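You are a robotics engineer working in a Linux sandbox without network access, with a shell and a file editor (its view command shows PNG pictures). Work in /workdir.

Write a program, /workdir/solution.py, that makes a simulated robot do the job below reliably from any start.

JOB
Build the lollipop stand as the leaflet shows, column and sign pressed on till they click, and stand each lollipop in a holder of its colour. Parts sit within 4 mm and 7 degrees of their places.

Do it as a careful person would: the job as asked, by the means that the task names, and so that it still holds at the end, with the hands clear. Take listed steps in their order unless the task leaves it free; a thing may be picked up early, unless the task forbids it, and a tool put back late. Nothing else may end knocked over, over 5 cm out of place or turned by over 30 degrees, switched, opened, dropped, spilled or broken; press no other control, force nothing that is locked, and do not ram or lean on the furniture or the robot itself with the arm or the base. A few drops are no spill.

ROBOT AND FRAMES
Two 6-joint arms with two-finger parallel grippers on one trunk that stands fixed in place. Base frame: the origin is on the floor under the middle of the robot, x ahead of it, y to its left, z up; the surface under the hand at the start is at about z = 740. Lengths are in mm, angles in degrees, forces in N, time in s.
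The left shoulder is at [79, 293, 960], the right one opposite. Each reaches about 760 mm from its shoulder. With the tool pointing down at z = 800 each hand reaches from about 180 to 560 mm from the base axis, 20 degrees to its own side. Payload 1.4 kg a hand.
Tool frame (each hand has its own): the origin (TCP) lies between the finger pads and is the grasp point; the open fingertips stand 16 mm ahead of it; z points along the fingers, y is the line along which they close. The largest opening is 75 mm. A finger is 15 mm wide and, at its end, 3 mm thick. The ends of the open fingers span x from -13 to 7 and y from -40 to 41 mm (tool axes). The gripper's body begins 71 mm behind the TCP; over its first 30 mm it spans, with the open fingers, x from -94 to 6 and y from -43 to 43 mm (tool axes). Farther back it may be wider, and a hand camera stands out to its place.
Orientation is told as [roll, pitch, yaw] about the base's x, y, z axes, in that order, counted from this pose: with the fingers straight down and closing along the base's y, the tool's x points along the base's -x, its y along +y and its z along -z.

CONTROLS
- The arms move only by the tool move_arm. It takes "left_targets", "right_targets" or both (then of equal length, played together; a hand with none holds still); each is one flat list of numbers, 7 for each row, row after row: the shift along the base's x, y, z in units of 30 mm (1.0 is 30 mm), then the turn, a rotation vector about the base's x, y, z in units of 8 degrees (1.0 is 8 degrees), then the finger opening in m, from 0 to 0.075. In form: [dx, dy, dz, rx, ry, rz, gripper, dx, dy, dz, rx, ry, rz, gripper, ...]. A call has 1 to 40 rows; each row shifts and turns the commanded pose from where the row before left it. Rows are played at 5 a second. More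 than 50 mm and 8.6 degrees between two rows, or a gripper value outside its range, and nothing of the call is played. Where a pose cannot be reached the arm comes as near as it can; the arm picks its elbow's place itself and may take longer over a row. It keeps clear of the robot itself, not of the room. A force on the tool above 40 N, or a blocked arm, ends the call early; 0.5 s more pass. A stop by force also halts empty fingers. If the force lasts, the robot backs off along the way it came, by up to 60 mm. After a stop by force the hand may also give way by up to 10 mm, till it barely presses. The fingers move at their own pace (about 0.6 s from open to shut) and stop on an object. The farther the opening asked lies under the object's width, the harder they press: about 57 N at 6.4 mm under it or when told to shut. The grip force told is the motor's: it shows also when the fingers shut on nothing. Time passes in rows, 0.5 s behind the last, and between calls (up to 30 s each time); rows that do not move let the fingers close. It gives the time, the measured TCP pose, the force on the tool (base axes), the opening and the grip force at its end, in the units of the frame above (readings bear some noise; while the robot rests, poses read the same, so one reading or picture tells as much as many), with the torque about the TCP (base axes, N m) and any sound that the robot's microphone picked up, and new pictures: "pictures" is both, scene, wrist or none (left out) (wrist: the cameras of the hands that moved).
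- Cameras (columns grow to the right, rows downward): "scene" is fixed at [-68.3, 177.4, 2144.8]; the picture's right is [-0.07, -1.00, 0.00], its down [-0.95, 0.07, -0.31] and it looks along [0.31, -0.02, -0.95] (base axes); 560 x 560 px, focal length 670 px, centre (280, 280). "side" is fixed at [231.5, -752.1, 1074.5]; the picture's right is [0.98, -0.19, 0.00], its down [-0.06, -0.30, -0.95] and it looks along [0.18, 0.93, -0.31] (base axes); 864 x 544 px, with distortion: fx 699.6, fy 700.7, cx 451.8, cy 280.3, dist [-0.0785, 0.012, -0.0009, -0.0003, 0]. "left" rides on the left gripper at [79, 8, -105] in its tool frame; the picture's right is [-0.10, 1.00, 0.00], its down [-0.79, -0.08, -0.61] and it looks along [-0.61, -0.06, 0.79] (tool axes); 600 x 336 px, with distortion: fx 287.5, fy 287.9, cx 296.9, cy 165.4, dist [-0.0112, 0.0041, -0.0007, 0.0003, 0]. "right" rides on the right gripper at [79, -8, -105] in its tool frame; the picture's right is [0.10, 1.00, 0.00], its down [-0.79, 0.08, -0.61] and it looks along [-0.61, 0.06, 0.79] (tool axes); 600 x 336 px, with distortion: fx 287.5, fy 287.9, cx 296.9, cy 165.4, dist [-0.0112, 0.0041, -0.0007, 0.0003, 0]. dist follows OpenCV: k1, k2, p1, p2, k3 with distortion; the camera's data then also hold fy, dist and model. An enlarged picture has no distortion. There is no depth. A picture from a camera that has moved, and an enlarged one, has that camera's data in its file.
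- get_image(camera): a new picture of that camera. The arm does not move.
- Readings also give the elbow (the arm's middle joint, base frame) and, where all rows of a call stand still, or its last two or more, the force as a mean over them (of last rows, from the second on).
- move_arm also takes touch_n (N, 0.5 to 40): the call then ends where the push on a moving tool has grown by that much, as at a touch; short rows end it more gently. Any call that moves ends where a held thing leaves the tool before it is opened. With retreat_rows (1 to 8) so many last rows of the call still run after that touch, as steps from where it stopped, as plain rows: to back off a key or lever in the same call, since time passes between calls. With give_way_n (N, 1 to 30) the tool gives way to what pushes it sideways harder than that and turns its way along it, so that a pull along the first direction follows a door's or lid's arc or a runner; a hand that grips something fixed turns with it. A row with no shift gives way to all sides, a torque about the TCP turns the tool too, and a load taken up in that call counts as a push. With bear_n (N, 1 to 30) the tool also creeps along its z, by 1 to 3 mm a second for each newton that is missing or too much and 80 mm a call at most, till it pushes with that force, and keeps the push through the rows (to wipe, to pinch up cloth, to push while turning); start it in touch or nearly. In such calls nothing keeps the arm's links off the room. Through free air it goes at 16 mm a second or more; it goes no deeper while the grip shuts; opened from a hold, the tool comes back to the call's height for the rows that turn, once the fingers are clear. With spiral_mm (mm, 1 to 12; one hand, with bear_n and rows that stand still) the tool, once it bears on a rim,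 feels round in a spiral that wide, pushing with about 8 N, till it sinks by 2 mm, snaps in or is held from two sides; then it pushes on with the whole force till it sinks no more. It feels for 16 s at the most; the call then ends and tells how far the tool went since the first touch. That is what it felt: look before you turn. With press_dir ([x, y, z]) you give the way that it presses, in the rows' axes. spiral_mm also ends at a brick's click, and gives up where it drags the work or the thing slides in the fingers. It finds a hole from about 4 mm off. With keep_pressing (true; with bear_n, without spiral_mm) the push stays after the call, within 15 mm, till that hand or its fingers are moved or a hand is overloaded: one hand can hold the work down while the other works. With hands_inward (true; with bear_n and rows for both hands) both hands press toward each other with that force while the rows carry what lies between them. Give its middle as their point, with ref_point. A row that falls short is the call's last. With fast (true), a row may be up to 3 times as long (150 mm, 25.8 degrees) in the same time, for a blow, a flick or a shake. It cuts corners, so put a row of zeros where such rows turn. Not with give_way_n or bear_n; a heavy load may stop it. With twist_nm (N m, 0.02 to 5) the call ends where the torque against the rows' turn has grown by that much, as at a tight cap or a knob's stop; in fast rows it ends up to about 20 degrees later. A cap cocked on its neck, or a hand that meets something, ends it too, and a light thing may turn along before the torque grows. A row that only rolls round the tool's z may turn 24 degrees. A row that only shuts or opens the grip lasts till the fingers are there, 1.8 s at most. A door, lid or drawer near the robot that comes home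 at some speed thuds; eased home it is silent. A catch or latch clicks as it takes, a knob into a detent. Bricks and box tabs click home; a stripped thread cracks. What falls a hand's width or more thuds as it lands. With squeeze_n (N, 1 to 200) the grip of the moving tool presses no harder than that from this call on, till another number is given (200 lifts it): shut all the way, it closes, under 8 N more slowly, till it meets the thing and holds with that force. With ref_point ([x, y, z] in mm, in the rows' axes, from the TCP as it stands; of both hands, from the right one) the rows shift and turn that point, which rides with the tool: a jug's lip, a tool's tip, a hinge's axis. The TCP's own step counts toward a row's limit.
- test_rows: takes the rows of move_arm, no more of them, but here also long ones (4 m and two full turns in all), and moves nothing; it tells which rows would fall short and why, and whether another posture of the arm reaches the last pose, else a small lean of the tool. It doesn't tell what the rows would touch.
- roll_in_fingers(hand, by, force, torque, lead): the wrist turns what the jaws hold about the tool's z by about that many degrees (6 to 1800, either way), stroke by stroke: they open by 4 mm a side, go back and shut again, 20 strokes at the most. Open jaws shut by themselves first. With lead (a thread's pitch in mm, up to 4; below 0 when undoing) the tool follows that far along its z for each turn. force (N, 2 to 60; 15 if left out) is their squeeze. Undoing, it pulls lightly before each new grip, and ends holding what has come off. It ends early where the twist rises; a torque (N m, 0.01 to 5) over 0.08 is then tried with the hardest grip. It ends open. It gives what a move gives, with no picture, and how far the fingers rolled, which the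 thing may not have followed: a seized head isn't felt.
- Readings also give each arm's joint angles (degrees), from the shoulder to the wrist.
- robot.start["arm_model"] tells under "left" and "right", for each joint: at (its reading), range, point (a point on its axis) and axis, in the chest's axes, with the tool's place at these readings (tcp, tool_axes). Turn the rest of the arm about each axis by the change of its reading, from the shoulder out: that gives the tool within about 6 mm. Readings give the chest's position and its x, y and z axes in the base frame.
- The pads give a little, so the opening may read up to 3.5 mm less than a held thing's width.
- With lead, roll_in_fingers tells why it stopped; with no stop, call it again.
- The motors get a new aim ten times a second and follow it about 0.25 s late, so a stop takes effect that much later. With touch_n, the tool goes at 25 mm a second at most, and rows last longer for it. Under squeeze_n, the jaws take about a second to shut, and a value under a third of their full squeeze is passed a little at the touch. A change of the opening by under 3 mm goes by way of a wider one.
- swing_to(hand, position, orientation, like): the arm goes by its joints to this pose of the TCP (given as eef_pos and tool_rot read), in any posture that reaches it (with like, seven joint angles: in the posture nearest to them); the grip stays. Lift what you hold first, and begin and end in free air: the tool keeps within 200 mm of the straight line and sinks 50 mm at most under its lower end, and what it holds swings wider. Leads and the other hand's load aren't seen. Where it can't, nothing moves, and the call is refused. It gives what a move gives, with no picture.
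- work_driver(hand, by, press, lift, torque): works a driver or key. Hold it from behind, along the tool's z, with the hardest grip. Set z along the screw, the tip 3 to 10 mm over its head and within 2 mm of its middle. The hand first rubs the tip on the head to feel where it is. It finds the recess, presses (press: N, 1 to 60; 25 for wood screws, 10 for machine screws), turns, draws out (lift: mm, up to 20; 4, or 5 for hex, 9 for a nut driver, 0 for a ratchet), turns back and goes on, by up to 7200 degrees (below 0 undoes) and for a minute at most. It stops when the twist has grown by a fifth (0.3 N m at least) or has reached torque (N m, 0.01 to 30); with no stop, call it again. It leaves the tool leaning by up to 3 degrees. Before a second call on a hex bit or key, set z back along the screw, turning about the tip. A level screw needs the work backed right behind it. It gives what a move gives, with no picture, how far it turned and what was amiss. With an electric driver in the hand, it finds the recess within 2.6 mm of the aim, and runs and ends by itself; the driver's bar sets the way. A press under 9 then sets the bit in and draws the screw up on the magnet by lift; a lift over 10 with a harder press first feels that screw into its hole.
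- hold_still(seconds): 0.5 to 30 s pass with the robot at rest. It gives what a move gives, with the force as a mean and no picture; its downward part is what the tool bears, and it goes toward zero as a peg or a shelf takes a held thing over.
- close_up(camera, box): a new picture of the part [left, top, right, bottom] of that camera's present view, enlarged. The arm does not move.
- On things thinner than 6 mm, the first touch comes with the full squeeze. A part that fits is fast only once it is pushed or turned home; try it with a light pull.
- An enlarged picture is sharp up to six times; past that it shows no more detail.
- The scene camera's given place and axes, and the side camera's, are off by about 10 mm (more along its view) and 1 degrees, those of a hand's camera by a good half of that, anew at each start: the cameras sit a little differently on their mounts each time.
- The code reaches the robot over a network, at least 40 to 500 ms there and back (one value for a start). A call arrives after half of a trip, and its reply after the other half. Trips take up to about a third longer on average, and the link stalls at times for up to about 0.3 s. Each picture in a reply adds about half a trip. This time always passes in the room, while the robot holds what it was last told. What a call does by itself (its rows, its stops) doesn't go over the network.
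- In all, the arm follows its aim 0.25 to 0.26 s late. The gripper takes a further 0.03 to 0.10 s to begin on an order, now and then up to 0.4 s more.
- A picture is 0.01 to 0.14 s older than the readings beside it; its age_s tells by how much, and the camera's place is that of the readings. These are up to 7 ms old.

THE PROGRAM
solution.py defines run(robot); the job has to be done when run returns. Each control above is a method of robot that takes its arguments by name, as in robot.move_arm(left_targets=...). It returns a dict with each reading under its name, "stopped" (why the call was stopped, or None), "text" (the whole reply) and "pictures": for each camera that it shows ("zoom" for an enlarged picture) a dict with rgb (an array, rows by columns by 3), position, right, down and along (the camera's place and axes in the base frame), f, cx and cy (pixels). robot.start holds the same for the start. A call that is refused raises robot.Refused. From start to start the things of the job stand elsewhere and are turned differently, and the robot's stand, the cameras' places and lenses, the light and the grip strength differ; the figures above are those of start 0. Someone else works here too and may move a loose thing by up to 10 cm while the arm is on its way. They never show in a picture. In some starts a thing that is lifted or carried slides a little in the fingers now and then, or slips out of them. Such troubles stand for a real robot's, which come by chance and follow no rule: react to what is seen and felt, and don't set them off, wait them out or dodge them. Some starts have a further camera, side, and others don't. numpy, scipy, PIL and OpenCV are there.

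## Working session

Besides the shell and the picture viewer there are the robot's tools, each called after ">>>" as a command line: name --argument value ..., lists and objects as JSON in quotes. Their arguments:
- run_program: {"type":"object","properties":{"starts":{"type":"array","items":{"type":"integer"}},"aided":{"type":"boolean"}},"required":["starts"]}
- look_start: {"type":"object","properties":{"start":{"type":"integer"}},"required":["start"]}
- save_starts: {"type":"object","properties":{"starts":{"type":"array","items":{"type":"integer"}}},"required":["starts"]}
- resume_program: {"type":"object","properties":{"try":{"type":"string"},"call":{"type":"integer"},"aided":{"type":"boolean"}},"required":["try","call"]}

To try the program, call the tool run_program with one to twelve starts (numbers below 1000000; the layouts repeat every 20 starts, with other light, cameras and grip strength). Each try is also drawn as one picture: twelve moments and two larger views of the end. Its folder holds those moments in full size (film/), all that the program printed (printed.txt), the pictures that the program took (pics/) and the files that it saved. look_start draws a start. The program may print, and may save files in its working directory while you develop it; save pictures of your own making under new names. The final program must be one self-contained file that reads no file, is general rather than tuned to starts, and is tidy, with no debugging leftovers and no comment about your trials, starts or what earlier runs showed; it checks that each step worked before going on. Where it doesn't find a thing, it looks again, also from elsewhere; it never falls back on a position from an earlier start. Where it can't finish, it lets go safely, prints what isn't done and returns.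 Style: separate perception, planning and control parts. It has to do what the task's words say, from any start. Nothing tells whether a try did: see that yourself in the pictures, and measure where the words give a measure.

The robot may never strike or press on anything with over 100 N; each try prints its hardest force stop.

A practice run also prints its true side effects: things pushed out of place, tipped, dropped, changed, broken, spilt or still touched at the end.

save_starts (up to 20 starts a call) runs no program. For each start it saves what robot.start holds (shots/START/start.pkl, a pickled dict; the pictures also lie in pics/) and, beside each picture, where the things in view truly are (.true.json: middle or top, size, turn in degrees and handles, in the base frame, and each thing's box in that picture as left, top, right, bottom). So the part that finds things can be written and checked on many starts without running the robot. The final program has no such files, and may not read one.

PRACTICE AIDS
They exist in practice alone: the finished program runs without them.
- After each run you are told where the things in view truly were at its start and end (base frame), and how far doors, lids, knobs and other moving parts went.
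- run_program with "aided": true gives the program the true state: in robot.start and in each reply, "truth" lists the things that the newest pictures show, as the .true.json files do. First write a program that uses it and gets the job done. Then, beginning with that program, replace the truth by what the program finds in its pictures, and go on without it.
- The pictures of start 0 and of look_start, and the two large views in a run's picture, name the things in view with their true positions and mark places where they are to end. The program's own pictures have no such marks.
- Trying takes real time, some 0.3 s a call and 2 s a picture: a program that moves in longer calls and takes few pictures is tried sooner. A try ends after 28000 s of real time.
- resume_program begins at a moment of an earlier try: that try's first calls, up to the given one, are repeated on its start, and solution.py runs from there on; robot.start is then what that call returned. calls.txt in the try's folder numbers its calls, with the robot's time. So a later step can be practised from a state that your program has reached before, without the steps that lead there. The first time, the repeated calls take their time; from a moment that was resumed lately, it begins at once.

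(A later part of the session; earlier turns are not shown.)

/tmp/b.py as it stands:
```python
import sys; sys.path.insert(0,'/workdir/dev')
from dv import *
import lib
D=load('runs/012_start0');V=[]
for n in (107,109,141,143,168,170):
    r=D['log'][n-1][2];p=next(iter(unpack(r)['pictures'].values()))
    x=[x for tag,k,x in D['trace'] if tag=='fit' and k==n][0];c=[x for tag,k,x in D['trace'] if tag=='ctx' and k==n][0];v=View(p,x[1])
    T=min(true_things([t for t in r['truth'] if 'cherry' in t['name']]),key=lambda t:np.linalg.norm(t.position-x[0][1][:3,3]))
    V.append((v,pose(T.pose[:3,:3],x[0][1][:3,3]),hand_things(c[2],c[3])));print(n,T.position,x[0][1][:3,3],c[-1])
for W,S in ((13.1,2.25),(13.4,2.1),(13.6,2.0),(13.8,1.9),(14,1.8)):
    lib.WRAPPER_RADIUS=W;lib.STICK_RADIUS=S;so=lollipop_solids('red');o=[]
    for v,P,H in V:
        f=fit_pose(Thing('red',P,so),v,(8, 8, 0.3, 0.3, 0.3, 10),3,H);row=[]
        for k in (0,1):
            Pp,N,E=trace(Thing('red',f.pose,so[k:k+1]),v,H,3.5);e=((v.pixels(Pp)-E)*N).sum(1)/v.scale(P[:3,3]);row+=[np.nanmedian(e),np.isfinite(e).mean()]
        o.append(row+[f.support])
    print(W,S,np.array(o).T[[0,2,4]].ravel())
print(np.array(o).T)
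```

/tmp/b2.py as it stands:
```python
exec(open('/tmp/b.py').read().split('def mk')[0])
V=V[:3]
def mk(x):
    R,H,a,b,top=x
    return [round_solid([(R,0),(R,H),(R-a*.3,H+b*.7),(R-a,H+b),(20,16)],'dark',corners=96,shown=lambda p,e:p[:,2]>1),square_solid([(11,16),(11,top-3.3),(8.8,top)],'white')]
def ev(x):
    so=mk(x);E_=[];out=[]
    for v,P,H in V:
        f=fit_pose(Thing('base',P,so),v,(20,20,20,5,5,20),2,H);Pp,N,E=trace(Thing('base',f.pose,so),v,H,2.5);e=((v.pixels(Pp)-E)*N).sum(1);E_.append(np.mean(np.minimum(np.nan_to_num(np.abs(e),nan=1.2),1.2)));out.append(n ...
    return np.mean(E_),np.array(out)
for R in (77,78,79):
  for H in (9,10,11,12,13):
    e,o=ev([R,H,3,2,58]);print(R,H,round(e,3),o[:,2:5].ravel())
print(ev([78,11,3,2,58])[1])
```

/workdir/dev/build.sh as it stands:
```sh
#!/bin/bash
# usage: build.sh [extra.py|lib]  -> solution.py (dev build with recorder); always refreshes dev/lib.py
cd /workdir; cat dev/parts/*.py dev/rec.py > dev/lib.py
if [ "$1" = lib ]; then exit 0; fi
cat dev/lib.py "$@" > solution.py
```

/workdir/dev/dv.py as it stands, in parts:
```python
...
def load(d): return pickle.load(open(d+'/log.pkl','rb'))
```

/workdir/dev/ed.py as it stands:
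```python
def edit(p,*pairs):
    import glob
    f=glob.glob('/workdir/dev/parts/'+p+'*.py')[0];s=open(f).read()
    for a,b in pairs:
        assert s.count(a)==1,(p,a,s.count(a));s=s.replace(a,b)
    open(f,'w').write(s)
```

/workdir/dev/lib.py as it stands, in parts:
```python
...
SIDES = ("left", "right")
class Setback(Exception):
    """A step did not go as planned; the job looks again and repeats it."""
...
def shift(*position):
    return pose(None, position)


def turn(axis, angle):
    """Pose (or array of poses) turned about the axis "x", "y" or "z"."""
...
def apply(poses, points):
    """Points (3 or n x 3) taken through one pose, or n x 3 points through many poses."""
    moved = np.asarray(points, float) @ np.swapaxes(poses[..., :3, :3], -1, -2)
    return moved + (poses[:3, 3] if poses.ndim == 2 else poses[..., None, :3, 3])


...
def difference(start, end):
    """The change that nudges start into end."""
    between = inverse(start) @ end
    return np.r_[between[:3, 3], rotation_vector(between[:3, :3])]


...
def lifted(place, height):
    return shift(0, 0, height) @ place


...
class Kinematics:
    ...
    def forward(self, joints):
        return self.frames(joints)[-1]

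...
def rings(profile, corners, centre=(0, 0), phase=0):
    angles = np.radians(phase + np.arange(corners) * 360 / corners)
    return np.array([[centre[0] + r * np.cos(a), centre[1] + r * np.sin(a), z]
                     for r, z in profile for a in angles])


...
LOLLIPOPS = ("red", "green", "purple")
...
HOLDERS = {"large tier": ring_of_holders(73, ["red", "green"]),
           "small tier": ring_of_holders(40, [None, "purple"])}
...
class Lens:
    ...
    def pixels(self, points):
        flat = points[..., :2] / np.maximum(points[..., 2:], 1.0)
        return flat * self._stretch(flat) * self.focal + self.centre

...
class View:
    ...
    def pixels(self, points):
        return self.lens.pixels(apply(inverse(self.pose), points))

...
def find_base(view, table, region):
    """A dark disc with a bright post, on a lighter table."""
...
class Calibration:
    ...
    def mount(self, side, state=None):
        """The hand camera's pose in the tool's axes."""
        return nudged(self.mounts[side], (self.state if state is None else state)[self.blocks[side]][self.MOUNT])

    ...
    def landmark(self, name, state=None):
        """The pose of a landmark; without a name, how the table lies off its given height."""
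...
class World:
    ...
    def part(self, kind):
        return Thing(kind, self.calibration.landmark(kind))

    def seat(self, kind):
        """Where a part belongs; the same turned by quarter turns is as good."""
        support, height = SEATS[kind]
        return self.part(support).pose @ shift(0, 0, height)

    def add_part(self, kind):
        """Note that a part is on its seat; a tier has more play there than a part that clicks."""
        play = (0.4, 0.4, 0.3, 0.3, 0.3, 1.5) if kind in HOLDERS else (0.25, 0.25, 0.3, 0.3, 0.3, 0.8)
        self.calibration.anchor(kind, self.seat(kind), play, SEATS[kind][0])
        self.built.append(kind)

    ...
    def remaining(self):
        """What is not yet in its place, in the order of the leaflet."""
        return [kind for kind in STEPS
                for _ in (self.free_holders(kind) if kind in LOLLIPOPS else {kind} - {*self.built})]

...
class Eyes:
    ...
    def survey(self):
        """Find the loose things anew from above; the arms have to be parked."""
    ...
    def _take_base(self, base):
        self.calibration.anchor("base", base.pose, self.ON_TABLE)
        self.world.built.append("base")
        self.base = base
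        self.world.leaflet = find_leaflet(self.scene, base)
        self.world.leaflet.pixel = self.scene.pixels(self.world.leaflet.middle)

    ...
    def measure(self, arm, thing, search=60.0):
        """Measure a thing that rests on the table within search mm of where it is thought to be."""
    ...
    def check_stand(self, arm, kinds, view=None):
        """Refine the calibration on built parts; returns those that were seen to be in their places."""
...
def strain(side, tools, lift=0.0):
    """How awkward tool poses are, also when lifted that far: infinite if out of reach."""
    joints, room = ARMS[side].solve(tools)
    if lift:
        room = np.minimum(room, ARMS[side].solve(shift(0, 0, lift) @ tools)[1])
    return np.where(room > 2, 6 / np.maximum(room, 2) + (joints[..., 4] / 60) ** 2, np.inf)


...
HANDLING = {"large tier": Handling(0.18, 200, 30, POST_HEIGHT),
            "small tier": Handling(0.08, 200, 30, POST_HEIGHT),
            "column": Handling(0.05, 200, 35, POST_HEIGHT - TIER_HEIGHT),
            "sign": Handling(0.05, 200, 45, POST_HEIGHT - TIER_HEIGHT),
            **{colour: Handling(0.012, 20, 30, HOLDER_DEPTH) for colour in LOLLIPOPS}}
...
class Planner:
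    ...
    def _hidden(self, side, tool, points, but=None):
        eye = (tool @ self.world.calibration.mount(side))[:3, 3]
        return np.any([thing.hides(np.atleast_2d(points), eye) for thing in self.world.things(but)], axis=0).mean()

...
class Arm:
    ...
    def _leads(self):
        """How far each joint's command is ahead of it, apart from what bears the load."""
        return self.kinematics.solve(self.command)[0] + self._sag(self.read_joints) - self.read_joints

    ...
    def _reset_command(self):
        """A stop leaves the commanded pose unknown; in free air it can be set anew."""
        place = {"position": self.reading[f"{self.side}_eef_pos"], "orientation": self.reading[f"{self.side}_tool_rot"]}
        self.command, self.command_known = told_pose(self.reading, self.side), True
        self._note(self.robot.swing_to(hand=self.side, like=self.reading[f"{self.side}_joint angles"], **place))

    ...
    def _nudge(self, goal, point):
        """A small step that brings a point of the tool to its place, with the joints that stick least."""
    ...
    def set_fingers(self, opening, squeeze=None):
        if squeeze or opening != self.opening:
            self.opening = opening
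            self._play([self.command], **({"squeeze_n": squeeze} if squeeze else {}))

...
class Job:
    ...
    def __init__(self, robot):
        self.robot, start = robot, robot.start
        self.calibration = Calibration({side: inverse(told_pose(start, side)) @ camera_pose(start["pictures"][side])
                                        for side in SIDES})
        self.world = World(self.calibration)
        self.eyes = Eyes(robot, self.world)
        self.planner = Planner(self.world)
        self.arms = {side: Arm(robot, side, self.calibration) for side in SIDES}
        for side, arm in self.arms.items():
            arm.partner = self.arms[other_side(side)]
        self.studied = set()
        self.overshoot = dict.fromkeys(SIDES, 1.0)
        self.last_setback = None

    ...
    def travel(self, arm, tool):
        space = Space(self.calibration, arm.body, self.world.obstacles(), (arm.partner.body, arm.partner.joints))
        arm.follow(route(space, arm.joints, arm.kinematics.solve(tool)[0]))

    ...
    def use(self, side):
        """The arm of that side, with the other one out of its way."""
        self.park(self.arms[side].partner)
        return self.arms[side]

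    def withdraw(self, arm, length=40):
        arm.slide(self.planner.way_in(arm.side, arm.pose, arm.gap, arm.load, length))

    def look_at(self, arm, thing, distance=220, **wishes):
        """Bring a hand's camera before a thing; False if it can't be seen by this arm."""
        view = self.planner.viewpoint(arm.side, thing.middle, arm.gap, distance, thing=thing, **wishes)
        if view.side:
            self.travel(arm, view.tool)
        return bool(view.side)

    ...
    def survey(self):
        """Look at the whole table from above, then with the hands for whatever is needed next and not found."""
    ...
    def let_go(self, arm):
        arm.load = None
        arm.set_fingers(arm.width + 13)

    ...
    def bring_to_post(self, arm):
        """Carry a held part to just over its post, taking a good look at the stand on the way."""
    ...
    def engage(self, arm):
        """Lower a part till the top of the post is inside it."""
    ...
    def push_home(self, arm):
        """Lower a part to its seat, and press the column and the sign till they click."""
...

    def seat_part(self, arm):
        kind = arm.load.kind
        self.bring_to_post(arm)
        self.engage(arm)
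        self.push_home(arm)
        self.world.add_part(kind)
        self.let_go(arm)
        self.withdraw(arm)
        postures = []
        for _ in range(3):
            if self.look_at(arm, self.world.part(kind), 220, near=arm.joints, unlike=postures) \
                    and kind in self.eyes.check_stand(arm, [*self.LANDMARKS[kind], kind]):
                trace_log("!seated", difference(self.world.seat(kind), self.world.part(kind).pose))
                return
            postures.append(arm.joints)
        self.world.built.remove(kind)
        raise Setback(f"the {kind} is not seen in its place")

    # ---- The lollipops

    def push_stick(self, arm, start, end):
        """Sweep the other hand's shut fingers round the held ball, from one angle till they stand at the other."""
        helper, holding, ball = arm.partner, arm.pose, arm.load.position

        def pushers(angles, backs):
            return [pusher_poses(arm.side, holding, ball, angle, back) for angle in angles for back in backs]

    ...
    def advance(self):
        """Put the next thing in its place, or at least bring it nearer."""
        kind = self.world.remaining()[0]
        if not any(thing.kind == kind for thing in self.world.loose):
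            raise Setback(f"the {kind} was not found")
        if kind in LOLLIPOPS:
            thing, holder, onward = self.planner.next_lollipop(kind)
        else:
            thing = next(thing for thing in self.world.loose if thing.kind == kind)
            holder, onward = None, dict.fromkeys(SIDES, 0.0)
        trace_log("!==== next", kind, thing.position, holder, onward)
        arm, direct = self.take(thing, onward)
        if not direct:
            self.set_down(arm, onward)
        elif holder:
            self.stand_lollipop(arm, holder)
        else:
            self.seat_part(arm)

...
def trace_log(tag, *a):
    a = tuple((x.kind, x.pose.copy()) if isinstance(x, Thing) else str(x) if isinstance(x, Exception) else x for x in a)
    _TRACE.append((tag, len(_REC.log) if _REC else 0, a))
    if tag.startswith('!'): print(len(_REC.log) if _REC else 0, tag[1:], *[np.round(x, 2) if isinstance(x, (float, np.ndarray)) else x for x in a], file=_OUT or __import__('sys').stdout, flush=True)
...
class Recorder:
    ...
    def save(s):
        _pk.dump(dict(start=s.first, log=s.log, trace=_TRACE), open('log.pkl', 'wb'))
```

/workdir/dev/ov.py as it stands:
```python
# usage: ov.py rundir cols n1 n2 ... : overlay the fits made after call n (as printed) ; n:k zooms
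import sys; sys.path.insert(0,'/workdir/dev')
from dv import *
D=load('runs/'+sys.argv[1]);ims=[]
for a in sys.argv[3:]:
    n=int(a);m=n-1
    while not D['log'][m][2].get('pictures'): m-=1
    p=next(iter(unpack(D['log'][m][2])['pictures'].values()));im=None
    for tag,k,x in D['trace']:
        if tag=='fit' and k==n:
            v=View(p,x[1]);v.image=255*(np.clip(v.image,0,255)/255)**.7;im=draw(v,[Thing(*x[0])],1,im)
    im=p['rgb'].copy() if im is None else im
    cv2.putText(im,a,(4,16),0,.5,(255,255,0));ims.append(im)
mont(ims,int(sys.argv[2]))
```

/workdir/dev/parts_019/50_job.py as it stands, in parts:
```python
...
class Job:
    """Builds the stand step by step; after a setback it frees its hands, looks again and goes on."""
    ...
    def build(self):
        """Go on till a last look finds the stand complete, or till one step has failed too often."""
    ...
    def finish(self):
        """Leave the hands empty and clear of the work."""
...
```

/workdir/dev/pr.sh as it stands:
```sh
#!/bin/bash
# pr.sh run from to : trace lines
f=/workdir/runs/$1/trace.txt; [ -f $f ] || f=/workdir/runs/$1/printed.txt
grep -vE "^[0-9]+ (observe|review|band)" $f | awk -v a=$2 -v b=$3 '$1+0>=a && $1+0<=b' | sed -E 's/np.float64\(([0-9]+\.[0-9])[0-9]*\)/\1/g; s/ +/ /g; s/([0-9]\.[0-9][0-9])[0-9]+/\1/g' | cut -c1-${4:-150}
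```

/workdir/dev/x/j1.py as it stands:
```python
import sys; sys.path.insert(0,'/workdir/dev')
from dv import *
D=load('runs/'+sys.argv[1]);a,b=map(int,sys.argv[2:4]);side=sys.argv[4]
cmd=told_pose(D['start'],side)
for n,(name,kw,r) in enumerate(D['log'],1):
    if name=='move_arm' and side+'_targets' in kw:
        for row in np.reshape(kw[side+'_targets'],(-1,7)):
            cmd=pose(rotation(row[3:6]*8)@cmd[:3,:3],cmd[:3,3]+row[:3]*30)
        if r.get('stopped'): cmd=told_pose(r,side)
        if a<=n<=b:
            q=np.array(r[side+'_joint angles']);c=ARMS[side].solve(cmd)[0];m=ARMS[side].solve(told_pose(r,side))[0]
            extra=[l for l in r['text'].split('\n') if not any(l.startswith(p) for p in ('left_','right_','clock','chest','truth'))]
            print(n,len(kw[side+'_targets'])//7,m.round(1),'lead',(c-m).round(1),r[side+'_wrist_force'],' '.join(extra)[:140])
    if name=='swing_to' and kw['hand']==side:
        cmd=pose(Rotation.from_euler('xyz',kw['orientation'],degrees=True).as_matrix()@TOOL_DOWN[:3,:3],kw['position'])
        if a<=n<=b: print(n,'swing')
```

```bash
cd /workdir; python dev/x/j1.py 019_start60 1 304 left | awk '$2>=10 || $2=="swing"' | sed 's/left joints allow.*\]//' | cut -c1-150 | tail -32; grep -c reset runs/019_*/trace.txt
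```

```text
1 18 [94.5 -8.9 14.8 84.   0.4 -0.5] lead [ 0.4 -0.6  0.4  0.4 -0.   0.4] [1.2, 2.9, 1.6] 
8 28 [ 5.5 24.5  7.4 58.4 -0.5 72.5] lead [-0.1  0.5  0.6 -0.6  0.1  0.3] [1.2, 0.7, 3.1] 
10 23 [ 12.1  38.1  -7.4  59.   -0.1 -71.5] lead [ 0.2  0.9 -0.7  0.2  0.2 -0.5] [-4.9, -1.3, 0.1] 
12 13 [ 7.4 38.9 -8.8 59.4 -0.5 -0.7] lead [-0.3  0.6 -0.4  0.  -0.2  0.7] [-5.2, -0.6, -0.4] 
14 14 [-11.   57.4 -30.8  79.9  24.3  53. ] lead [-0.3  0.8 -0.4  0.5  0.3  0.4] [-4.1, 1.4, 0.0] 
16 12 [-23.7   6.7  40.7  22.2  -0.1   1.3] lead [-0.2 -0.7  0.8 -0.9 -0.2 -0.3] [4.9, -0.6, -0.8] 
20 21 [94.5 -9.1 14.2 83.9 -0.3  1.1] lead [ 0.2 -0.5 -0.1 -0.  -0.3  0.3] [0.5, 1.0, -1.7] 
35 16 [ 8.9 22.8 12.1 44.2 -3.3 17.1] lead [-0.4  0.6  0.1 -0.5 -0.1  0.3] [0.5, 1.2, 1.2] 
59 12 [-19.7  34.7  15.6  24.7   4.5 -17.3] lead [-0.2  0.2  0.6 -1.2 -0.2 -0.2] [0.5, 0.4, -0.9] 
65 20 [93.4 -9.  14.5 83.4 -0.5  1. ] lead [ 0.6 -0.5  0.7 -0.1 -0.2  0.6] [2.1, 0.4, -0.9] 
68 14 [ 24.2  22.2   1.6  55.7   2.8 -15.4] lead [-0.2  0.4  0.1 -0.7  0.2 -0. ] [-3.3, -0.1, 0.1] 
79 10 [ 1.4  1.6 25.2 47.9 -0.7  2.8] lead [-0.1 -1.2  1.2 -0.4 -0.2  0.3] [2.1, -0.3, 0.0] 
96 22 [93.3 -9.  14.8 83.2 -0.3  0.9] lead [ 0.7 -0.4  0.4  0.2 -0.3  0.8] [1.3, 0.2, -1.2] 
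99 25 [-46.6  20.8  26.3  32.6   2.4 -13.8] lead [-0.1  0.3  0.8 -0.7 -0.1 -0.1] [-1.1, -1.0, 2.9] 
115 27 [-16.3  41.6 -18.8  51.8  -2.5   5.8] lead [ 0.2  0.2  0.8 -0.9 -0.3  0.4] [-1.2, 0.1, 1.1] 
128 24 [93.9 -8.7 14.7 83.2 -0.2  1.4] lead [ 0.2 -0.6  0.6  0.   0.3 -0.1] [-0.2, 3.3, 1.6] 
144 34 [-56.6  20.3  23.9 -15.  -12.8   3.9] lead [-0.5  0.4  0.7 -0.8  0.   0.2] [-1.5, 3.7, 1.6] 
145 20 [-59.4  36.5  32.2 -42.1 -11.5  72.8] lead [ 0.1  0.9  1.   0.9  1.  -0.1] [-2.8, -0.5, 3.4] 
149 38 [93.3 -8.6 14.1 83.5 -0.   0.8] lead [ 0.9 -0.7  0.3 -0.3  0.1  0.6] [1.8, 2.9, 0.1] 
179 37 [-59.6  26.3  14.8 -12.2 -10.2   2.5] lead [-0.7  0.7  0.5 -0.8  0.3 -0. ] [1.7, -1.8, 1.2] 
180 20 [-62.6  40.8  22.7 -37.2  -8.6  71.2] lead [0.3 1.1 1.  0.8 0.8 0.1] [-1.2, -1.5, 3.1] 
184 39 [93.  -8.7 14.4 83.2  0.1  0.6] lead [ 1.2 -0.6  0.   0.1  0.   0.8] [-0.3, 3.1, 0.9] 
202 28 [-38.5  40.3  -5.8  45.5   4.8 -28.4] lead [-0.4  0.6 -0.  -0.4  0.5 -0.6] [-2.6, 1.7, 0.4] 
231 28 [93.2 -8.8 14.7 82.9 -0.4  0.8] lead [ 0.9 -0.5  0.5  0.4 -0.2  1.1] [1.7, 5.3, 2.5] 
234 14 [36.  34.1  5.4 49.4 -0.3 28.6] lead [-0.1 -0.   0.6 -0.6  0.4  0.7] [-6.1, -4.5, -0.4] 
243 33 [-24.6  29.3   6.   51.9 -30.3  -2.7] lead [-0.6 -0.1  1.6 -1.4 -0.3 -0.5] [-1.6, 1.5, 0.7] 
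250 26 [-9.7 17.8 19.1 32.6  1.2  3.5] lead [-0.1 -0.1  1.2 -0.8  0.5  0.1] [-4.0, 0.2, 0.9] 
270 22 [93.4 -8.7 14.3 83.7 -0.5  0.6] lead [ 0.8 -0.5  0.8 -0.3 -0.1  0.7] [0.2, 1.8, 0.8] 
273 14 [49.1 38.1 -1.9 52.8  0.  42.7] lead [-0.   0.2  0.7 -1.1  0.1  0.8] [-3.4, -3.6, 1.5] 
283 30 [-24.7  29.1   6.1  51.7 -30.1  -3.1] lead [-0.5  0.2  1.3 -1.1 -0.5 -0.1] [-1.6, 0.2, 2.4] 
290 27 [-22.9  42.4 -21.6  54.1  -0.5  -0.8] lead [-0.2  0.3  1.  -0.8  0.2 -0.1] [-2.9, 0.6, 2.1] 
runs/019_start22/trace.txt:2
runs/019_start34/trace.txt:3
runs/019_start60/trace.txt:0
runs/019_start61/trace.txt:0
runs/019_start63/trace.txt:0
runs/019_start65/trace.txt:2
runs/019_start67/trace.txt:1
runs/019_start70/trace.txt:0
runs/019_start72/trace.txt:0
runs/019_start73/trace.txt:1
runs/019_start77/trace.txt:0
runs/019_start79/trace.txt:1
```

```bash
cd /workdir; cat dev/x/b2.py; python dev/x/j1.py 019_start60 1 186 right | awk '$2>=10 || $2=="swing"' | sed 's/right joints allow.*\]//' | cut -c1-150 | tail -16
```

```text
import sys; sys.path.insert(0,'/workdir/dev')
from dv import *
def misses(run):
  D=load('runs/'+run);cmd={s:told_pose(D['start'],s) for s in SIDES}
  for n,(name,kw,r) in enumerate(D['log'],1):
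    if name=='swing_to': cmd[kw['hand']]=told_pose({kw['hand']+'_eef_pos':kw['position'],kw['hand']+'_tool_rot':kw['orientation']},kw['hand'])
    if name!='move_arm': continue
    s='left' if 'left_targets' in kw else 'right'
    for row in np.reshape(kw[s+'_targets'],(-1,7)): cmd[s]=pose(rotation(row[3:6]*8)@cmd[s][:3,:3],cmd[s][:3,3]+row[:3]*30)
    act=told_pose(r,s)
    if r['stopped']: cmd[s]=act
    yield n,s,cmd[s],act,r
if __name__=='__main__':
  for n,s,c,a,r in misses(sys.argv[1]):
    if int(sys.argv[2])<=n<=int(sys.argv[3]) and s[0] in sys.argv[4]:
        d=ARMS[s].solve(a)[0]-ARMS[s].solve(c)[0]
        if np.abs(d).max()>float(sys.argv[5]): print(n,s[0],a[:3,3].round(),(a[:3,3]-c[:3,3]).round(1),d.round(1),r[s+'_wrist_force'],[k for k in r if not k.startswith(('left','right','chest')) and k not in('clock','text','stopped','pictures','truth')])
2 19 [-94.9  -9.1  14.7  84.2  -0.5   0.1] lead [-0.  -0.4  0.5  0.1  0.1 -0.1] [0.8, -3.2, 1.4] 
21 29 [ 29.3  45.6 -27.2  71.3   0.6 -73.2] lead [ 0.2  0.8 -0.6 -0.1 -0.3 -0.3] [-3.8, -2.1, 0.1] 
23 23 [ 24.5  48.4 -27.4  69.9  -0.6  72.3] lead [-0.2  0.4 -0.1 -0.1 -0.   0.5] [5.6, 2.0, 0.9] 
25 12 [28.5 37.  -7.1 51.4  0.   2.4] lead [ 0.2 -0.5 -0.2  0.2 -0.  -0.1] [7.0, 4.3, 0.1] 
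29 11 [ 55.3  63.1 -52.4  61.3  -6.6  21.1] lead [ 0.   0.6 -0.1  0.2 -0.1  0.3] [-2.5, -3.4, -0.8] 
33 33 [-95.7  -7.5  13.8  85.7  -0.3   4.1] lead [-0.3 -0.8  0.7  0.1 -0.2  0.2] [0.9, -3.5, 2.8] 
109 29 [ 52.    3.4  45.8 -16.4  15.    0.2] lead [ 0.5  0.6  0.2 -0.4 -0.2 -0.1] [1.6, 2.3, 0.9] 
110 21 [ 54.1  28.3  55.6 -53.4  14.1 -79.1] lead [-0.5  0.7  0.6  1.4 -0.6  0.1] [-0.5, 1.7, 4.5] 
114 32 [-95.9  -7.8  14.   85.6  -0.1   3.7] lead [-0.2 -0.4 -0.4  0.2 -0.3  0.7] [0.4, 0.7, -3.2] 
131 21 [28.2 24.1 19.4 39.6 -5.5 35.9] lead [ 0.2  0.8  0.  -0.2 -0.2  0.2] [-2.5, -1.7, 1.8] 
150 20 [ 55.   57.8 -47.   56.3   8.4  -7.8] lead [ 0.1  0.7 -0.3 -0.5 -0.1  0.2] [3.7, 2.9, 0.7] 
166 36 [-95.7  -8.1  14.5  85.3  -0.3   4.4] lead [-0.3 -0.3  0.2  0.5 -0.1  0.2] [0.9, -3.5, 1.4] 
169 17 [21.7 13.6 34.  34.6 -3.4 21.7] lead [-0.2  1.1 -0.1 -0.4 -0.   0.1] [1.2, 0.0, 2.0] 
185 19 [ 47.3  55.7 -43.4  55.9  -7.4  20.9] lead [ 0.1  1.  -1.2 -0.  -0.3  0.1] [-7.4, -8.2, -1.0] 
```

```bash
cd /workdir; cat > dev/x/j2.py <<'EOF'
import sys; sys.path.insert(0,'/workdir/dev')
from dv import *
D=load('runs/'+sys.argv[1])
for n in map(int,sys.argv[2:]):
    name,kw,r=D['log'][n-1];print(n,name,{k:np.round(v,3).tolist()[-7:] if isinstance(v,list) else v for k,v in kw.items()})
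    print('   ',' | '.join(l for l in r['text'].split('\n') if not l.startswith(('right','chest','truth')))[:520])
EOF
python dev/x/j2.py 019_start34 120 122 123; dev/pr.sh 019_start67 95 146 130 | head -60;  dev/pr.sh 019_start70 295 330 130 | head -20
```

```text
120 move_arm {'left_targets': [-0.074, 0.055, -0.115, 0.013, 0.066, -0.024, 0.0]}
    clock: 280.2 | left_eef_pos: [552.3, 66.4, 874.6] | left_tool_rot: [-1.8, -21.9, -18.8] | left_wrist_force: [4.3, -2.6, 0.3] | left_torque: [0.03, 0.03, -0.03] | left_opening: 24.7 | left_grip_force: 15.4 | left_joint angles: [25.1, 57.9, 0.0, 42.7, 57.4, 90.5, 5.9] | left_elbow: [280.0, 197.6, 1102.6] | left joints allow a turn about the tool's z of: [120.0, -110.0]
122 move_arm {'left_targets': [-0.12, 0.114, -0.133, 0.061, 0.153, 0.016, 0.0]}
    clock: 282.7 | left_eef_pos: [549.0, 68.6, 872.0] | left_tool_rot: [-1.8, -20.9, -18.7] | left_wrist_force: [7.1, -3.9, 0.6] | left_torque: [0.01, 0.03, 0.01] | left_opening: 24.7 | left_grip_force: 15.5 | left_joint angles: [25.0, 57.9, 0.0, 43.1, 58.0, 90.4, 5.8] | left_elbow: [280.0, 197.6, 1102.6] | left joints allow a turn about the tool's z of: [120.0, -110.0]
123 move_arm {'left_targets': [0.205, -0.07, 0.202, -0.092, -0.181, 0.013, 0.0]}
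    clock: 283.6 | left_eef_pos: [555.8, 66.7, 884.5] | left_tool_rot: [-2.1, -22.7, -18.5] | left_wrist_force: [-9.0, 4.3, -1.3] | left_torque: [-0.02, -0.11, 0.05] | left_opening: 24.7 | left_grip_force: 15.9 | left_joint angles: [24.8, 58.0, 0.0, 40.5, 58.7, 90.3, 5.8] | left_elbow: [279.6, 198.0, 1101.6] | left joints allow a turn about the tool's z of: [120.0, -110.0]
96 stand large tier 0.96 250
96 stand column 0.89 173
96 seated [ 0.09 -0.02 0.04 -0.18 0.25 0.01]
98 ==== next red [409.22 -48.96 752.5 ] ('large tier', 0) {'left': 6.1, 'right': 18.1}
101 measure red 0.89 77 [-2.41 -4.31 1.52]
103 measure red 0.8 94 [ 2.41 2.68 -0.11]
107 settle 2 1.33 [ 0.15 -0.52 0.46 0.19 0.15 0.3 ]
108 closed 24.6 [-5.56 -0.3 7.49 1. ]
113 push 34.0 11.81
114 push 22.19 -1.08
116 ball [-1.26 -1.64 3.34] stick 26.92 -2.5 0.48 0.75
116 swung 39.0 -12.08
119 ball [ 8.52 -2.77 9.34] stick 22.92 -10.32 0.00 0.82
119 stand large tier 0.0 0
121 ball [ 3.54 -4.82 6.97] stick 23.42 6.11 0.00 0.74
121 stand large tier 0.0 0
123 ball [ 6.51 -2.66 9.3 ] stick 18.67 3.0 0.00 0.76
123 stand large tier 0.0 0
125 ball [ 7.13 -2.79 8.52] stick 18.42 0.75 0.00 0.79
125 stand large tier 0.0 0
127 ball [-0.82 -0.74 6.01] stick 27.92 9.33 0.00 0.81
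127 stand large tier 0.0 0
129 ball [ 6.79 -2.23 9.1 ] stick 35.42 6.86 0.00 -0.0
129 stand large tier 0.0 0
131 ball [ 5.53 -3.91 6.76] stick 6.17 -14.47 0.00 0.63
131 stand large tier 0.88 14
133 ball [ 6.55 -2.56 8.47] stick 21.17 -14.95 0.00 0.79
133 stand large tier 0.0 0
135 ball [ 3.41 -1.65 7.31] stick 28.67 8.96 0.00 0.80
135 stand large tier 0.0 0
137 ball [ 0.26 -3.64 6.12] stick 12.92 -15.43 0.00 0.87
137 stand large tier 0.0 0
139 ball [6.12 1.78 3.63] stick 7.42 10.32 0.00 0.73
139 stand large tier 0.0 0
141 ball [4.45 1.1 1.21] stick 9.17 9.33 0.00 0.74
141 stand large tier 0.89 17
143 ball [ 5.47 -3.7 9.43] stick 18.67 4.0 0.00 0.75
143 stand large tier 0.0 0
144 SETBACK the red lollipop does not go into its holder
297 stands 0.87
299 ==== next green [320. 30. 752.89] ('large tier', 1) {'left': 0.1, 'right': np.float64(inf)}
302 measure green 0.87 74 [-1.45 -3.74 -0.09]
304 measure green 0.75 85 [-0.21 0.29 -0. ]
306 settle 0 1.37 [-0.33 0.32 0.98 -0.65 0.42 -0.59]
307 closed 24.9 [-6.12 -1.02 6.66 1. ]
311 push 4.41 16.07
312 push -11.65 4.34
312 SETBACK a pose is out of the right arm's reach
324 ==== next green [352. 4. 752.82] ('large tier', 5) {'left': 0.2, 'right': 0.2}
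327 measure green 0.85 73 [-1.82 1.16 -0.11]
329 measure green 0.72 78 [ 0.37 -0.62 -0.06]
```

```bash
cd /workdir; python dev/ov.py 019_start67 2 116 119 131 141; python - <<'EOF'
import sys; sys.path.insert(0,'/workdir/dev')
from dv import *
for run in ('019_start34','019_start22','019_start65','019_start67'):
    D=load('runs/'+run)
    for n,(name,kw,r) in enumerate(D['log']):
        if name=='swing_to':
            s=kw['hand'];p=D['log'][n-1][2];print(run,n+1,round(r['clock']-p['clock'],1),np.subtract(r[s+'_eef_pos'],p[s+'_eef_pos']).round(1),p[s+'_eef_pos'])
EOF
python dev/x/j1.py 019_start70 308 314 right | cut -c1-130;python dev/x/j1.py 019_start70 308 314 left | cut -c1-130
```

```text
019_start34 28 0.9 [ 0.   0.2 -1.7] [507.9, -97.2, 900.7]
019_start34 385 0.9 [ 0.3 -0.3  0.2] [406.3, 522.5, 791.8]
019_start34 642 0.9 [ 0.  -0.7  0.9] [456.2, -151.8, 895.8]
019_start22 178 1.0 [ 0.2 -0.2 -0.4] [410.9, 108.6, 873.2]
019_start22 305 1.1 [-0.2  0.3  0.2] [380.0, 32.7, 876.3]
019_start65 77 0.8 [ 0.4  0.2 -0.1] [478.9, 20.3, 910.4]
019_start65 537 0.8 [ 0.  -0.2  0.2] [452.3, -10.8, 986.1]
019_start67 543 1.0 [0.3 0.6 0.4] [555.7, 46.5, 989.9]
310 26 [48.7 -9.2 44.3 -5.1 19.2 -6.7] lead [ 0.1 -0.4  1.  -1.2  0.6 -0.5] [2.4, 1.0, 0.6] right joints allow a turn about the to
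311 23 [ 48.5  14.6  63.3 -49.   21.5 -97.9] lead [-1.   1.   0.3  0.7 -0.9 -0.4] [-0.3, 2.1, 4.2] right joints allow a turn about
312 3 [  44.1   18.7   63.4  -51.5   25.6 -116.5] lead [-1.   0.5 -0.8  0.5 -1.4 -0.4] [-5.0, 1.0, 3.6] right joints allow a turn 
313 40 [-94.9  -8.5   4.6  73.2   0.7  -0.4] lead [-0.2  0.4  0.3  0.3  0.3 -0.1] [-0.5, -2.6, 2.7] right joints allow a turn abou
314 4 [-95.   -7.8  13.9  83.    0.5  -0.4] lead [-0.   0.2  0.6 -0.1  0.4 -0. ] [-0.7, -1.4, 1.2] right joints allow a turn about
308 5 [-46.3  37.6   7.1  40.7  -3.   12.5] lead [-0.3 -1.5  0.5 -0.4 -0.1 -0.6] [0.2, 0.5, -1.9] left joints allow a turn about t
309 9 [-28.3  29.9  -4.6  59.2 -31.3 -11.3] lead [ 0.1 -1.4  0.6 -0.2 -0.2 -0.7] [6.5, -3.3, -0.4] left joints allow a turn about 
```

View /workdir/view/a.png

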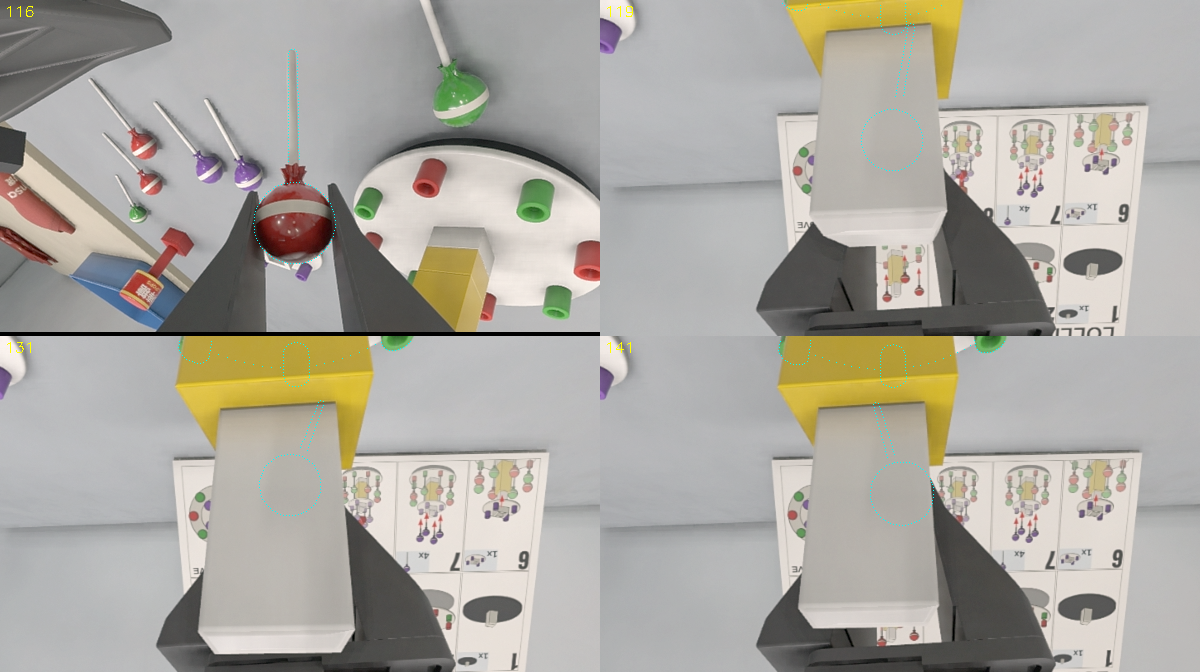

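```bash
cd /workdir; for r in runs/019_*; do echo -n "${r#runs/019_start}: "; grep -E "swung|==== next" $r/trace.txt | awk '$2=="swung"{printf "%d:%+.0f ", $3,$4} $2=="===="{printf "|"}'; echo; done; for r in runs/019_*; do echo -n "${r#runs/019_start}: "; grep -E " push " $r/trace.txt | awk '{printf "%.0f ", $4}'; echo; done | cut -c1-150
```

```text
22: |||20:-3 |30:-4 |25:-7 |20:+3 |20:-4 |20:+6 20:-4 |20:+9 20:+4 |25:-1 |||25:-7 |25:-2 |20:-6 |20:-6 |
34: |||20:-3 |39:+1 |20:-2 ||20:-3 |20:-2 |30:-1 |25:-2 |20:-3 |20:+2 |||30:+1 |25:+1 |30:+1 |20:+2 |
60: |||20:-6 |30:-7 |25:-1 |20:-3 |20:-0 |15:-2 ||15:-1 |20:+1 ||20:+6 20:-3 |25:+4 ||20:-2 |20:-1 |20:+1 |20:-4 |
61: |||20:-3 |25:+2 |25:+2 |20:-1 |20:-1 |20:-4 ||20:+2 |20:+1 ||20:+4 |20:-3 |20:-1 ||20:+1 |
63: |||20:-3 |30:+1 |30:-1 |20:-4 |20:-2 ||20:+4 |20:+1 |25:+3 |||25:+1 |25:-2 |20:+1 |20:-2 |
65: |||39:-6 |20:-5 |20:-2 |20:+1 |30:-1 |25:+0 |20:+2 |20:-0 ||33:-2 |30:-2 |25:+1 |25:-1 |
67: |||39:-12 |39:-6 |25:-8 |20:-2 |25:+0 |39:+1 ||30:-3 |20:-0 |20:+0 ||39:-9 |33:-1 |36:-1 |25:-5 |
70: |||20:-3 |25:-0 |25:+0 |20:+3 ||20:+8 20:+13 20:-5 ||25:-5 |20:-9 |30:-2 ||20:-10 |20:+1 |20:+0 |20:-0 |
72: ||||20:-0 |||20:-4 |20:-2 |20:-2 |20:-1 |20:+1 |20:-0 |20:+0 ||25:+5 25:-4 |20:+1 ||20:-1 |20:+2 |
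73: ||||39:-5 |33:-5 |20:-3 |30:+2 |39:-1 |30:+1 |20:+2 |20:-4 |||36:-4 |33:+2 |39:+0 |25:-2 ||
77: |||30:-2 |20:+2 |20:+0 |20:-2 |20:-7 |20:+1 |20:+5 20:+4 20:+0 |20:-1 ||30:-4 |25:-3 |25:-1 |20:+0 |
79: |||20:-4 |20:-3 ||20:-2 |20:+1 |20:-0 |20:+5 20:+4 20:+1 |20:-4 |20:-3 ||25:+1 |20:-1 ||20:-1 |20:-0 |
22: 12 -1 10 1 12 2 14 1 10 -0 13 3 -0 -2 11 0 3 3 2 9 -1 8 1 10 1 13 -0 15 -1 
34: 9 0 10 0 9 1 9 -2 12 3 -1 12 0 9 1 11 0 8 -1 8 -1 8 0 13 2 10 1 
60: 7 1 7 0 11 -0 7 0 9 -2 12 -1 9 -0 9 -1 8 1 -5 12 1 7 -0 5 1 10 -0 8 -3 
61: 8 1 12 -0 12 3 1 9 0 8 1 11 -2 8 0 12 1 8 2 10 0 7 0 9 0 
63: 15 1 15 -1 16 -2 13 -1 12 0 11 1 13 1 11 2 13 1 10 1 11 0 11 2 
65: 12 0 13 -1 17 -0 12 0 15 1 18 0 15 1 15 1 16 0 13 -0 14 2 13 -1 
67: 12 -1 15 3 -2 27 -5 16 0 14 1 10 1 17 2 0 17 1 17 1 20 -2 21 0 13 -0 11 0 
70: 14 1 14 2 20 2 1 12 0 12 1 -0 5 3 2 16 4 11 0 13 1 14 -1 12 0 10 1 14 0 7 2 
72: 12 1 13 -1 11 0 10 -1 13 0 11 -0 13 0 13 -1 13 -1 -3 13 0 15 -1 16 1 
73: 8 0 10 -0 10 -1 12 1 10 1 10 2 15 1 17 1 17 -1 11 1 10 1 13 -1 
77: 8 -0 10 1 12 1 9 -0 19 -2 8 1 13 -0 1 4 3 2 -0 9 1 14 1 13 0 10 0 8 2 
79: 7 1 8 -1 7 -1 11 1 12 3 -1 8 1 2 5 2 1 7 3 -0 8 3 -1 11 2 8 -0 9 2 8 -1 
```

```bash
cd /workdir/dev; cat > /tmp/e3.py <<'EOF'
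from ed import edit
edit('40',('''    def _reset_command(self):
        """A stop leaves the commanded pose unknown; in free air it can be set anew."""''','''    def reset_command(self):
        """Set the commanded pose anew, in free air: a stop leaves it unknown, and over many rows it drifts."""'''),
('''        if not self.command_known or np.abs(self._leads()).max() > 1.8:
            trace_log("!reset", self._leads())
            self._reset_command()''','''        if not self.command_known or (np.abs(self._leads()) > 1.5 * self.FRICTION + 0.7).any():
            trace_log("!reset", self._leads())
            self.reset_command()'''),
('''        for tries in range(16):
            miss = np.linalg.norm(self.miss(goal, point) * (1, 1, 0.7))
            if not tolerance + 0.25 * max(tries - 6, 0) < miss < 12 or np.abs(self._leads()).max() > 2.2:
                break
            self._nudge(goal, point)
''','''        blocked = False
        for tries in range(16):
            miss, strained = np.linalg.norm(self.miss(goal, point) * (1, 1, 0.7)), np.abs(self._leads()).max() > 2.2
            if not tolerance + 0.25 * max(tries - 6, 0) < miss < 14 or strained and blocked:
                break
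            if strained:
                trace_log("!strained", miss, self._leads())
                self.reset_command()
                blocked = True
            self._nudge(goal, point)
'''))
edit('50',('''                self.travel(arm, arm.kinematics.forward(posture))
''','''                self.travel(arm, arm.kinematics.forward(posture))
                arm.reset_command()
'''),
('''dict.fromkeys(SIDES, 1.0)''','''dict.fromkeys(SIDES, -3.0)'''),
('''0.7 * excess, -5, 20)''','''0.7 * excess, -10, 20)'''),
('''            if left < 2 or aim - left < end - 35:
''','''            if left < 2 or aim - left < end - 35 or np.isinf(strain(helper.side, pushers([aim - left], [0])[0])):
'''),
('''        if not self.eyes.check_stand(arm, self.LANDMARKS[kind]):
            raise Setback("the stand is not seen")''','''        if not (self.eyes.check_stand(arm, self.LANDMARKS[kind])
                or self.world.built == ["base"] and self.eyes.measure(arm, self.eyes.base, 120)):
            raise Setback("the stand is not seen")'''),
('''        self.eyes.survey()
        for x, y in''','''        self.eyes.survey()
        if not (self.eyes.base and self.eyes.base.sightings):
            self.studied.clear()
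        for x, y in'''))
edit('28',('''        if not world.built:
            base = find_base(self.scene, world.table, self.REGION)
            if base:
                self._take_base(base)
                base.pixel = self.scene.pixels(base.middle)
''','''        base = len(world.built) < 2 and find_base(self.scene, world.table, self.REGION)
        if base and not (world.built and np.linalg.norm(base.position - world.part("base").position) < 25):
            self._take_base(base)
            base.pixel = self.scene.pixels(base.middle)
'''),
('''        self.world.built.append("base")
        self.base = base
''','''        self.base, self.world.built = base, ["base"]
'''))
edit('30',('''                eye = (tools[k] @ self.world.calibration.mount(side))[:3, 3]
                cost += 5 * self._hidden(side, lifted(tools[k], 24), rim) + 2 * self._hidden(side, tools[k], rim)
''','''                eye, over = (tools[k] @ self.world.calibration.mount(side))[:3, 3], lifted(tools[k], 24)
                cost += 5 * self._hidden(side, over, rim) + 2 * self._hidden(side, tools[k], rim)
                cost += 100 * self._hidden(side, over, apply(over @ helds[k[0]], rings([(8, 0), (2, -40)], 4)))
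'''))
EOF
PYTHONPATH=/workdir/dev python /tmp/e3.py && ./build.sh lib; cd ..; (python dev/x/p1.py 7 13 | cut -c1-700) & (python dev/x/p1.py 3 14 | cut -c1-700); wait
```

```text
3 [480. 120.] 30s large tier l0.4w34 tilt20 in[ 0.  0. 73.] spot[ -80. -139.   10.] column l0.8w34 tilt25 in[ 0.  0. 49.] spot[-80. 139.  10.] Rl0.1+0.4a20p0.9 Rr0.1+0.5a25p0.7 Rr0.1+0.5a25p0.7 Rl0.1+0.1a20p0.9 Gl0.2+0.8a20p0.9 Gl0.1+0.3a20p0.9 G~r12[374. 152.]>[350.  30.] Gl0.1+0.1a20p0.9 Gr0.1+0.3a25p0.7 small tier r5.6w34 tilt50 in[  0. -15.  66.] spot[-104.  -60.   10.] Pl0.1+0.5a25p1.1 Pl0.1+0.4a25p1.1 Pr0.1+1.5a36p0.6 Pl0.6+0.2a20p1.6 sign r3.1w46 tilt50 in[  0. -85.  29.] spot[  0. -80.  10.]
14 [480.  70.] 27s large tier l0.4w34 tilt20 in[ 0.  0. 73.] spot[-80. 139.  10.] column l0.4w34 tilt20 in[ 0.  0. 49.] spot[-80. 139.  10.] Rl3.3+1.1a20p1.2 Rr6.4+0.3a25p0.8 Rr0.1+0.3a25p0.8 Rl0.1+0.1a20p1.2 Gr0.1+0.8a30p0.9 Gl0.1+0.3a20p1.2 Gl0.1+0.1a20p1.2 Gl0.2+0.1a20p1.2 small tier~r14[584. -90.]>[320. 120.] small tier l0.8w34 tilt20 in[ 0.  0. 73.] spot[ 0. 80. 10.] Pl0.1+0.8a30p1.1 Pl0.1+0.5a25p1.1 Pr1.8+0.8a30p1.2 Pl0.5+0.3a20p1.2 sign l1.8w46 tilt40 in[  0.   0. 114.] spot[-35.  20.  10.]
7 [530.  70.] 32s large tier l0.9w34 tilt25 in[ 0.  0. 73.] spot[-80. 139.  10.] column l1.3w34 tilt30 in[ 0.  0. 49.] spot[-80. 139.  10.] Rl0.4+3.8a39p0.6 Rr0.1+0.7a25p0.7 Rl0.1+0.2a20p0.8 Rr0.1+0.5a25p0.7 G~r16[ 518. -415.]>[430. -30.] Gr0.2+1.8a39p0.6 Gl0.1+0.8a30p0.7 G~r10[427.  93.]>[400.   0.] Gl0.1+0.2a20p0.8 Gl1.2+0.1a20p0.8 small tier r5.3w34 tilt50 in[ 0.  0. 73.] spot[ -60. -104.   10.] Pl0.5+1.7a36p0.6 Pl0.1+1.1a33p0.7 Pr0.1+1.6a36p0.6 Pl2.3+0.4a25p0.8 sign r3.2w46 tilt50 in[  0. -85.  29.] spot[-104.  -60.   10.]
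13 [530. 120.] 27s large tier l0.9w34 tilt25 in[ 0.  0. 73.] spot[-80. 139.  10.] column~l14[762. 427.]>[520. 270.] column l0.5w34 tilt20 in[ 0.  0. 49.] spot[-80. 139.  10.] Rl0.1+3.5a39p0.6 Rr0.2+1.1a33p0.7 Rl0.1+0.2a20p0.8 Rr0.1+0.9a30p0.7 Gr0.4+3.0a39p0.6 Gl0.6+0.6a25p0.7 Gl0.1+0.2a20p0.8 Gl0.1+0.1a20p0.8 small tier l6.2w34 tilt50 in[ 0.  0. 73.] spot[-60. 104.  10.] Pl0.4+1.2a33p0.7 Pl0.1+0.9a30p0.7 Pr0.2+2.8a39p0.6 Pl0.1+0.3a25p0.7 sign~r12[651.  35.]>[460.   0.] sign l1.3w46 tilt35 in[-85.   0.  29.] spot[-40.   0.  10.]
```

```bash
cd /workdir/dev; cat > /tmp/e4.py <<'EOF'
from ed import edit
s=open('parts/50_job.py').read()
a=s.index('    def seat_part(');b=s.index('    # ---- The lollipops')
new='''    def confirm(self, arm, kind):
        """Whether a part that counts as built is seen on its seat; if not, it no longer counts."""
        postures = []
        for _ in range(3):
            with suppress(Setback):
                if self.look_at(arm, self.world.part(kind), near=arm.joints, unlike=postures) \\
                        and kind in self.eyes.check_stand(arm, [*self.LANDMARKS[kind], kind]):
                    trace_log("!seated", difference(self.world.seat(kind), self.world.part(kind).pose))
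                    return True
            postures.append(arm.joints)
        self.world.built.remove(kind)
        return False

    def seat_part(self, arm):
        kind = arm.load.kind
        self.bring_to_post(arm)
        self.engage(arm)
        self.push_home(arm)
        self.world.add_part(kind)
        self.pushed_home.add(kind)
        self.let_go(arm)
        self.withdraw(arm)
        if not self.confirm(arm, kind):
            raise Setback(f"the {kind} is not seen in its place")

    def look_for_on_seat(self, kind):
        """A part that is nowhere on the table may be on its seat after all; a tier can drop there by itself."""
        for side in SIDES if kind in {*HOLDERS, *self.pushed_home} else ():
            arm = self.use(side)
            self.world.add_part(kind)
            if self.confirm(arm, kind):
                return
        raise Setback(f"no {kind} {'lollipop ' * (kind in LOLLIPOPS)}was found")

'''
open('parts/50_job.py','w').write(s[:a]+new+s[b:])
edit('50',('''            raise Setback(f"the {kind} was not found")
        if kind in LOLLIPOPS:''','''            self.look_for_on_seat(kind)
            return
        if kind in LOLLIPOPS:'''),
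('''        self.studied = set()
''','''        self.studied, self.pushed_home = set(), set()
'''))
EOF
PYTHONPATH=/workdir/dev python /tmp/e4.py && ./build.sh lib; cd ..; python -m pyflakes dev/lib.py 2>&1 | head; python -m flake8 --version; python -m pycodestyle --version; awk 'length>120{print FILENAME": "FNR": "length}' dev/parts/*.py
```

```text
python3.13: No module named pyflakes
dev/parts/20_perception.py: 372: 121
dev/parts/28_world.py: 212: 197
dev/parts/30_planning.py: 109: 122
dev/parts/40_control.py: 68: 121
dev/parts/50_job.py: 246: 142
python3.13: No module named flake8
python3.13: No module named pycodestyle
```

```bash
cd /workdir/dev; cat > /tmp/e5.py <<'EOF'
from ed import edit
edit('20',('''        self.within = ((self.places[..., :2] >= np.min(region, 1)) & (self.places[..., :2] <= np.max(region, 1))).all(-1)
''','''        self.within = (np.clip(self.places[..., :2], *np.transpose(region)) == self.places[..., :2]).all(axis=-1)
'''))
edit('30',('''    scattered = np.linspace(start, goal, len(scatter)) + scatter - (0, 15, 0, 0, 0, 0)
    return np.vstack([postures[room > 2], np.clip(scattered, kinematics.LOW + (0, 50, 20, 5, 5, 5), kinematics.HIGH - 5)])
''','''    scattered = np.clip(np.linspace(start, goal, len(scatter)) + scatter - (0, 15, 0, 0, 0, 0),
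                        kinematics.LOW + (0, 50, 20, 5, 5, 5), kinematics.HIGH - 5)
    return np.vstack([postures[room > 2], scattered])
'''))
edit('40',('''        masses = [(5, apply(self.kinematics.TOOL, self.load.middle), HANDLING[self.load.kind].mass)] if self.load else []
''','''        load = self.load
        masses = [(5, apply(self.kinematics.TOOL, load.middle), HANDLING[load.kind].mass)] if load else []
'''))
EOF
PYTHONPATH=/workdir/dev python /tmp/e5.py
cat > final_run.py <<'EOF'


def run(robot):
    job = Job(robot)
    try:
        job.build()
    finally:
        job.finish()
        print(job.report())
EOF
cat >> parts/50_job.py <<'EOF'

    def report(self):
        left = [f"{count} {kind} lollipop(s)" if kind in LOLLIPOPS else f"the {kind}"
                for kind, count in Counter(self.world.remaining()).items()]
        if left:
            return f"Not done: {', '.join(left)}. Last trouble: {self.last_setback}."
        return "The stand is built, and each lollipop stands in a holder of its colour."
EOF
cat > fault.py <<'EOF'
def run(robot):
    R=Recorder(robot);job=Job(R);done=set()
    def once(k):
        new=k not in done;done.add(k);return new
    bring,engage,check,dip=job.bring_to_post,job.engage,job.eyes.check_stand,job.dip
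    def bring2(arm):
        if once('base'):
            cal=job.calibration;sup,off=cal.anchors['base'];d=shift(-45,55,0) if arm.side=='left' else shift(40,-60,0)
            cal.anchors['base']=sup,d@off@turn('z',20);job.eyes.base.pose=cal.landmark('base');trace_log('!FAULT base')
        bring(arm)
    def engage2(arm):
        engage(arm)
        if arm.load.kind=='large tier' and once('drop'):
            trace_log('!FAULT drop');arm.set_fingers(50);raise Setback('injected drop')
    n=[0]
    def check2(arm,kinds,view=None):
        seen=check(arm,kinds,view)
        if 'column' in kinds and n[0]<3: n[0]+=1;trace_log('!FAULT unseen');return []
        return seen
    def dip2(arm,holder,down):
        job.PATIENCE=1;trace_log('!FAULT dip');raise Setback('injected trouble')
    job.bring_to_post,job.engage,job.eyes.check_stand,job.dip=bring2,engage2,check2,dip2
    try:
        try: job.build()
        finally: job.finish();print(job.report())
    except Exception: _tb.print_exc(file=__import__('sys').stdout)
    R.save();print([(n,a[0][:50]) for t,n,a in _TRACE if t=='!SETBACK'])
EOF
./build.sh dev/fault.py; cd ..; python -c "import solution"
```

```text
(no output)
```

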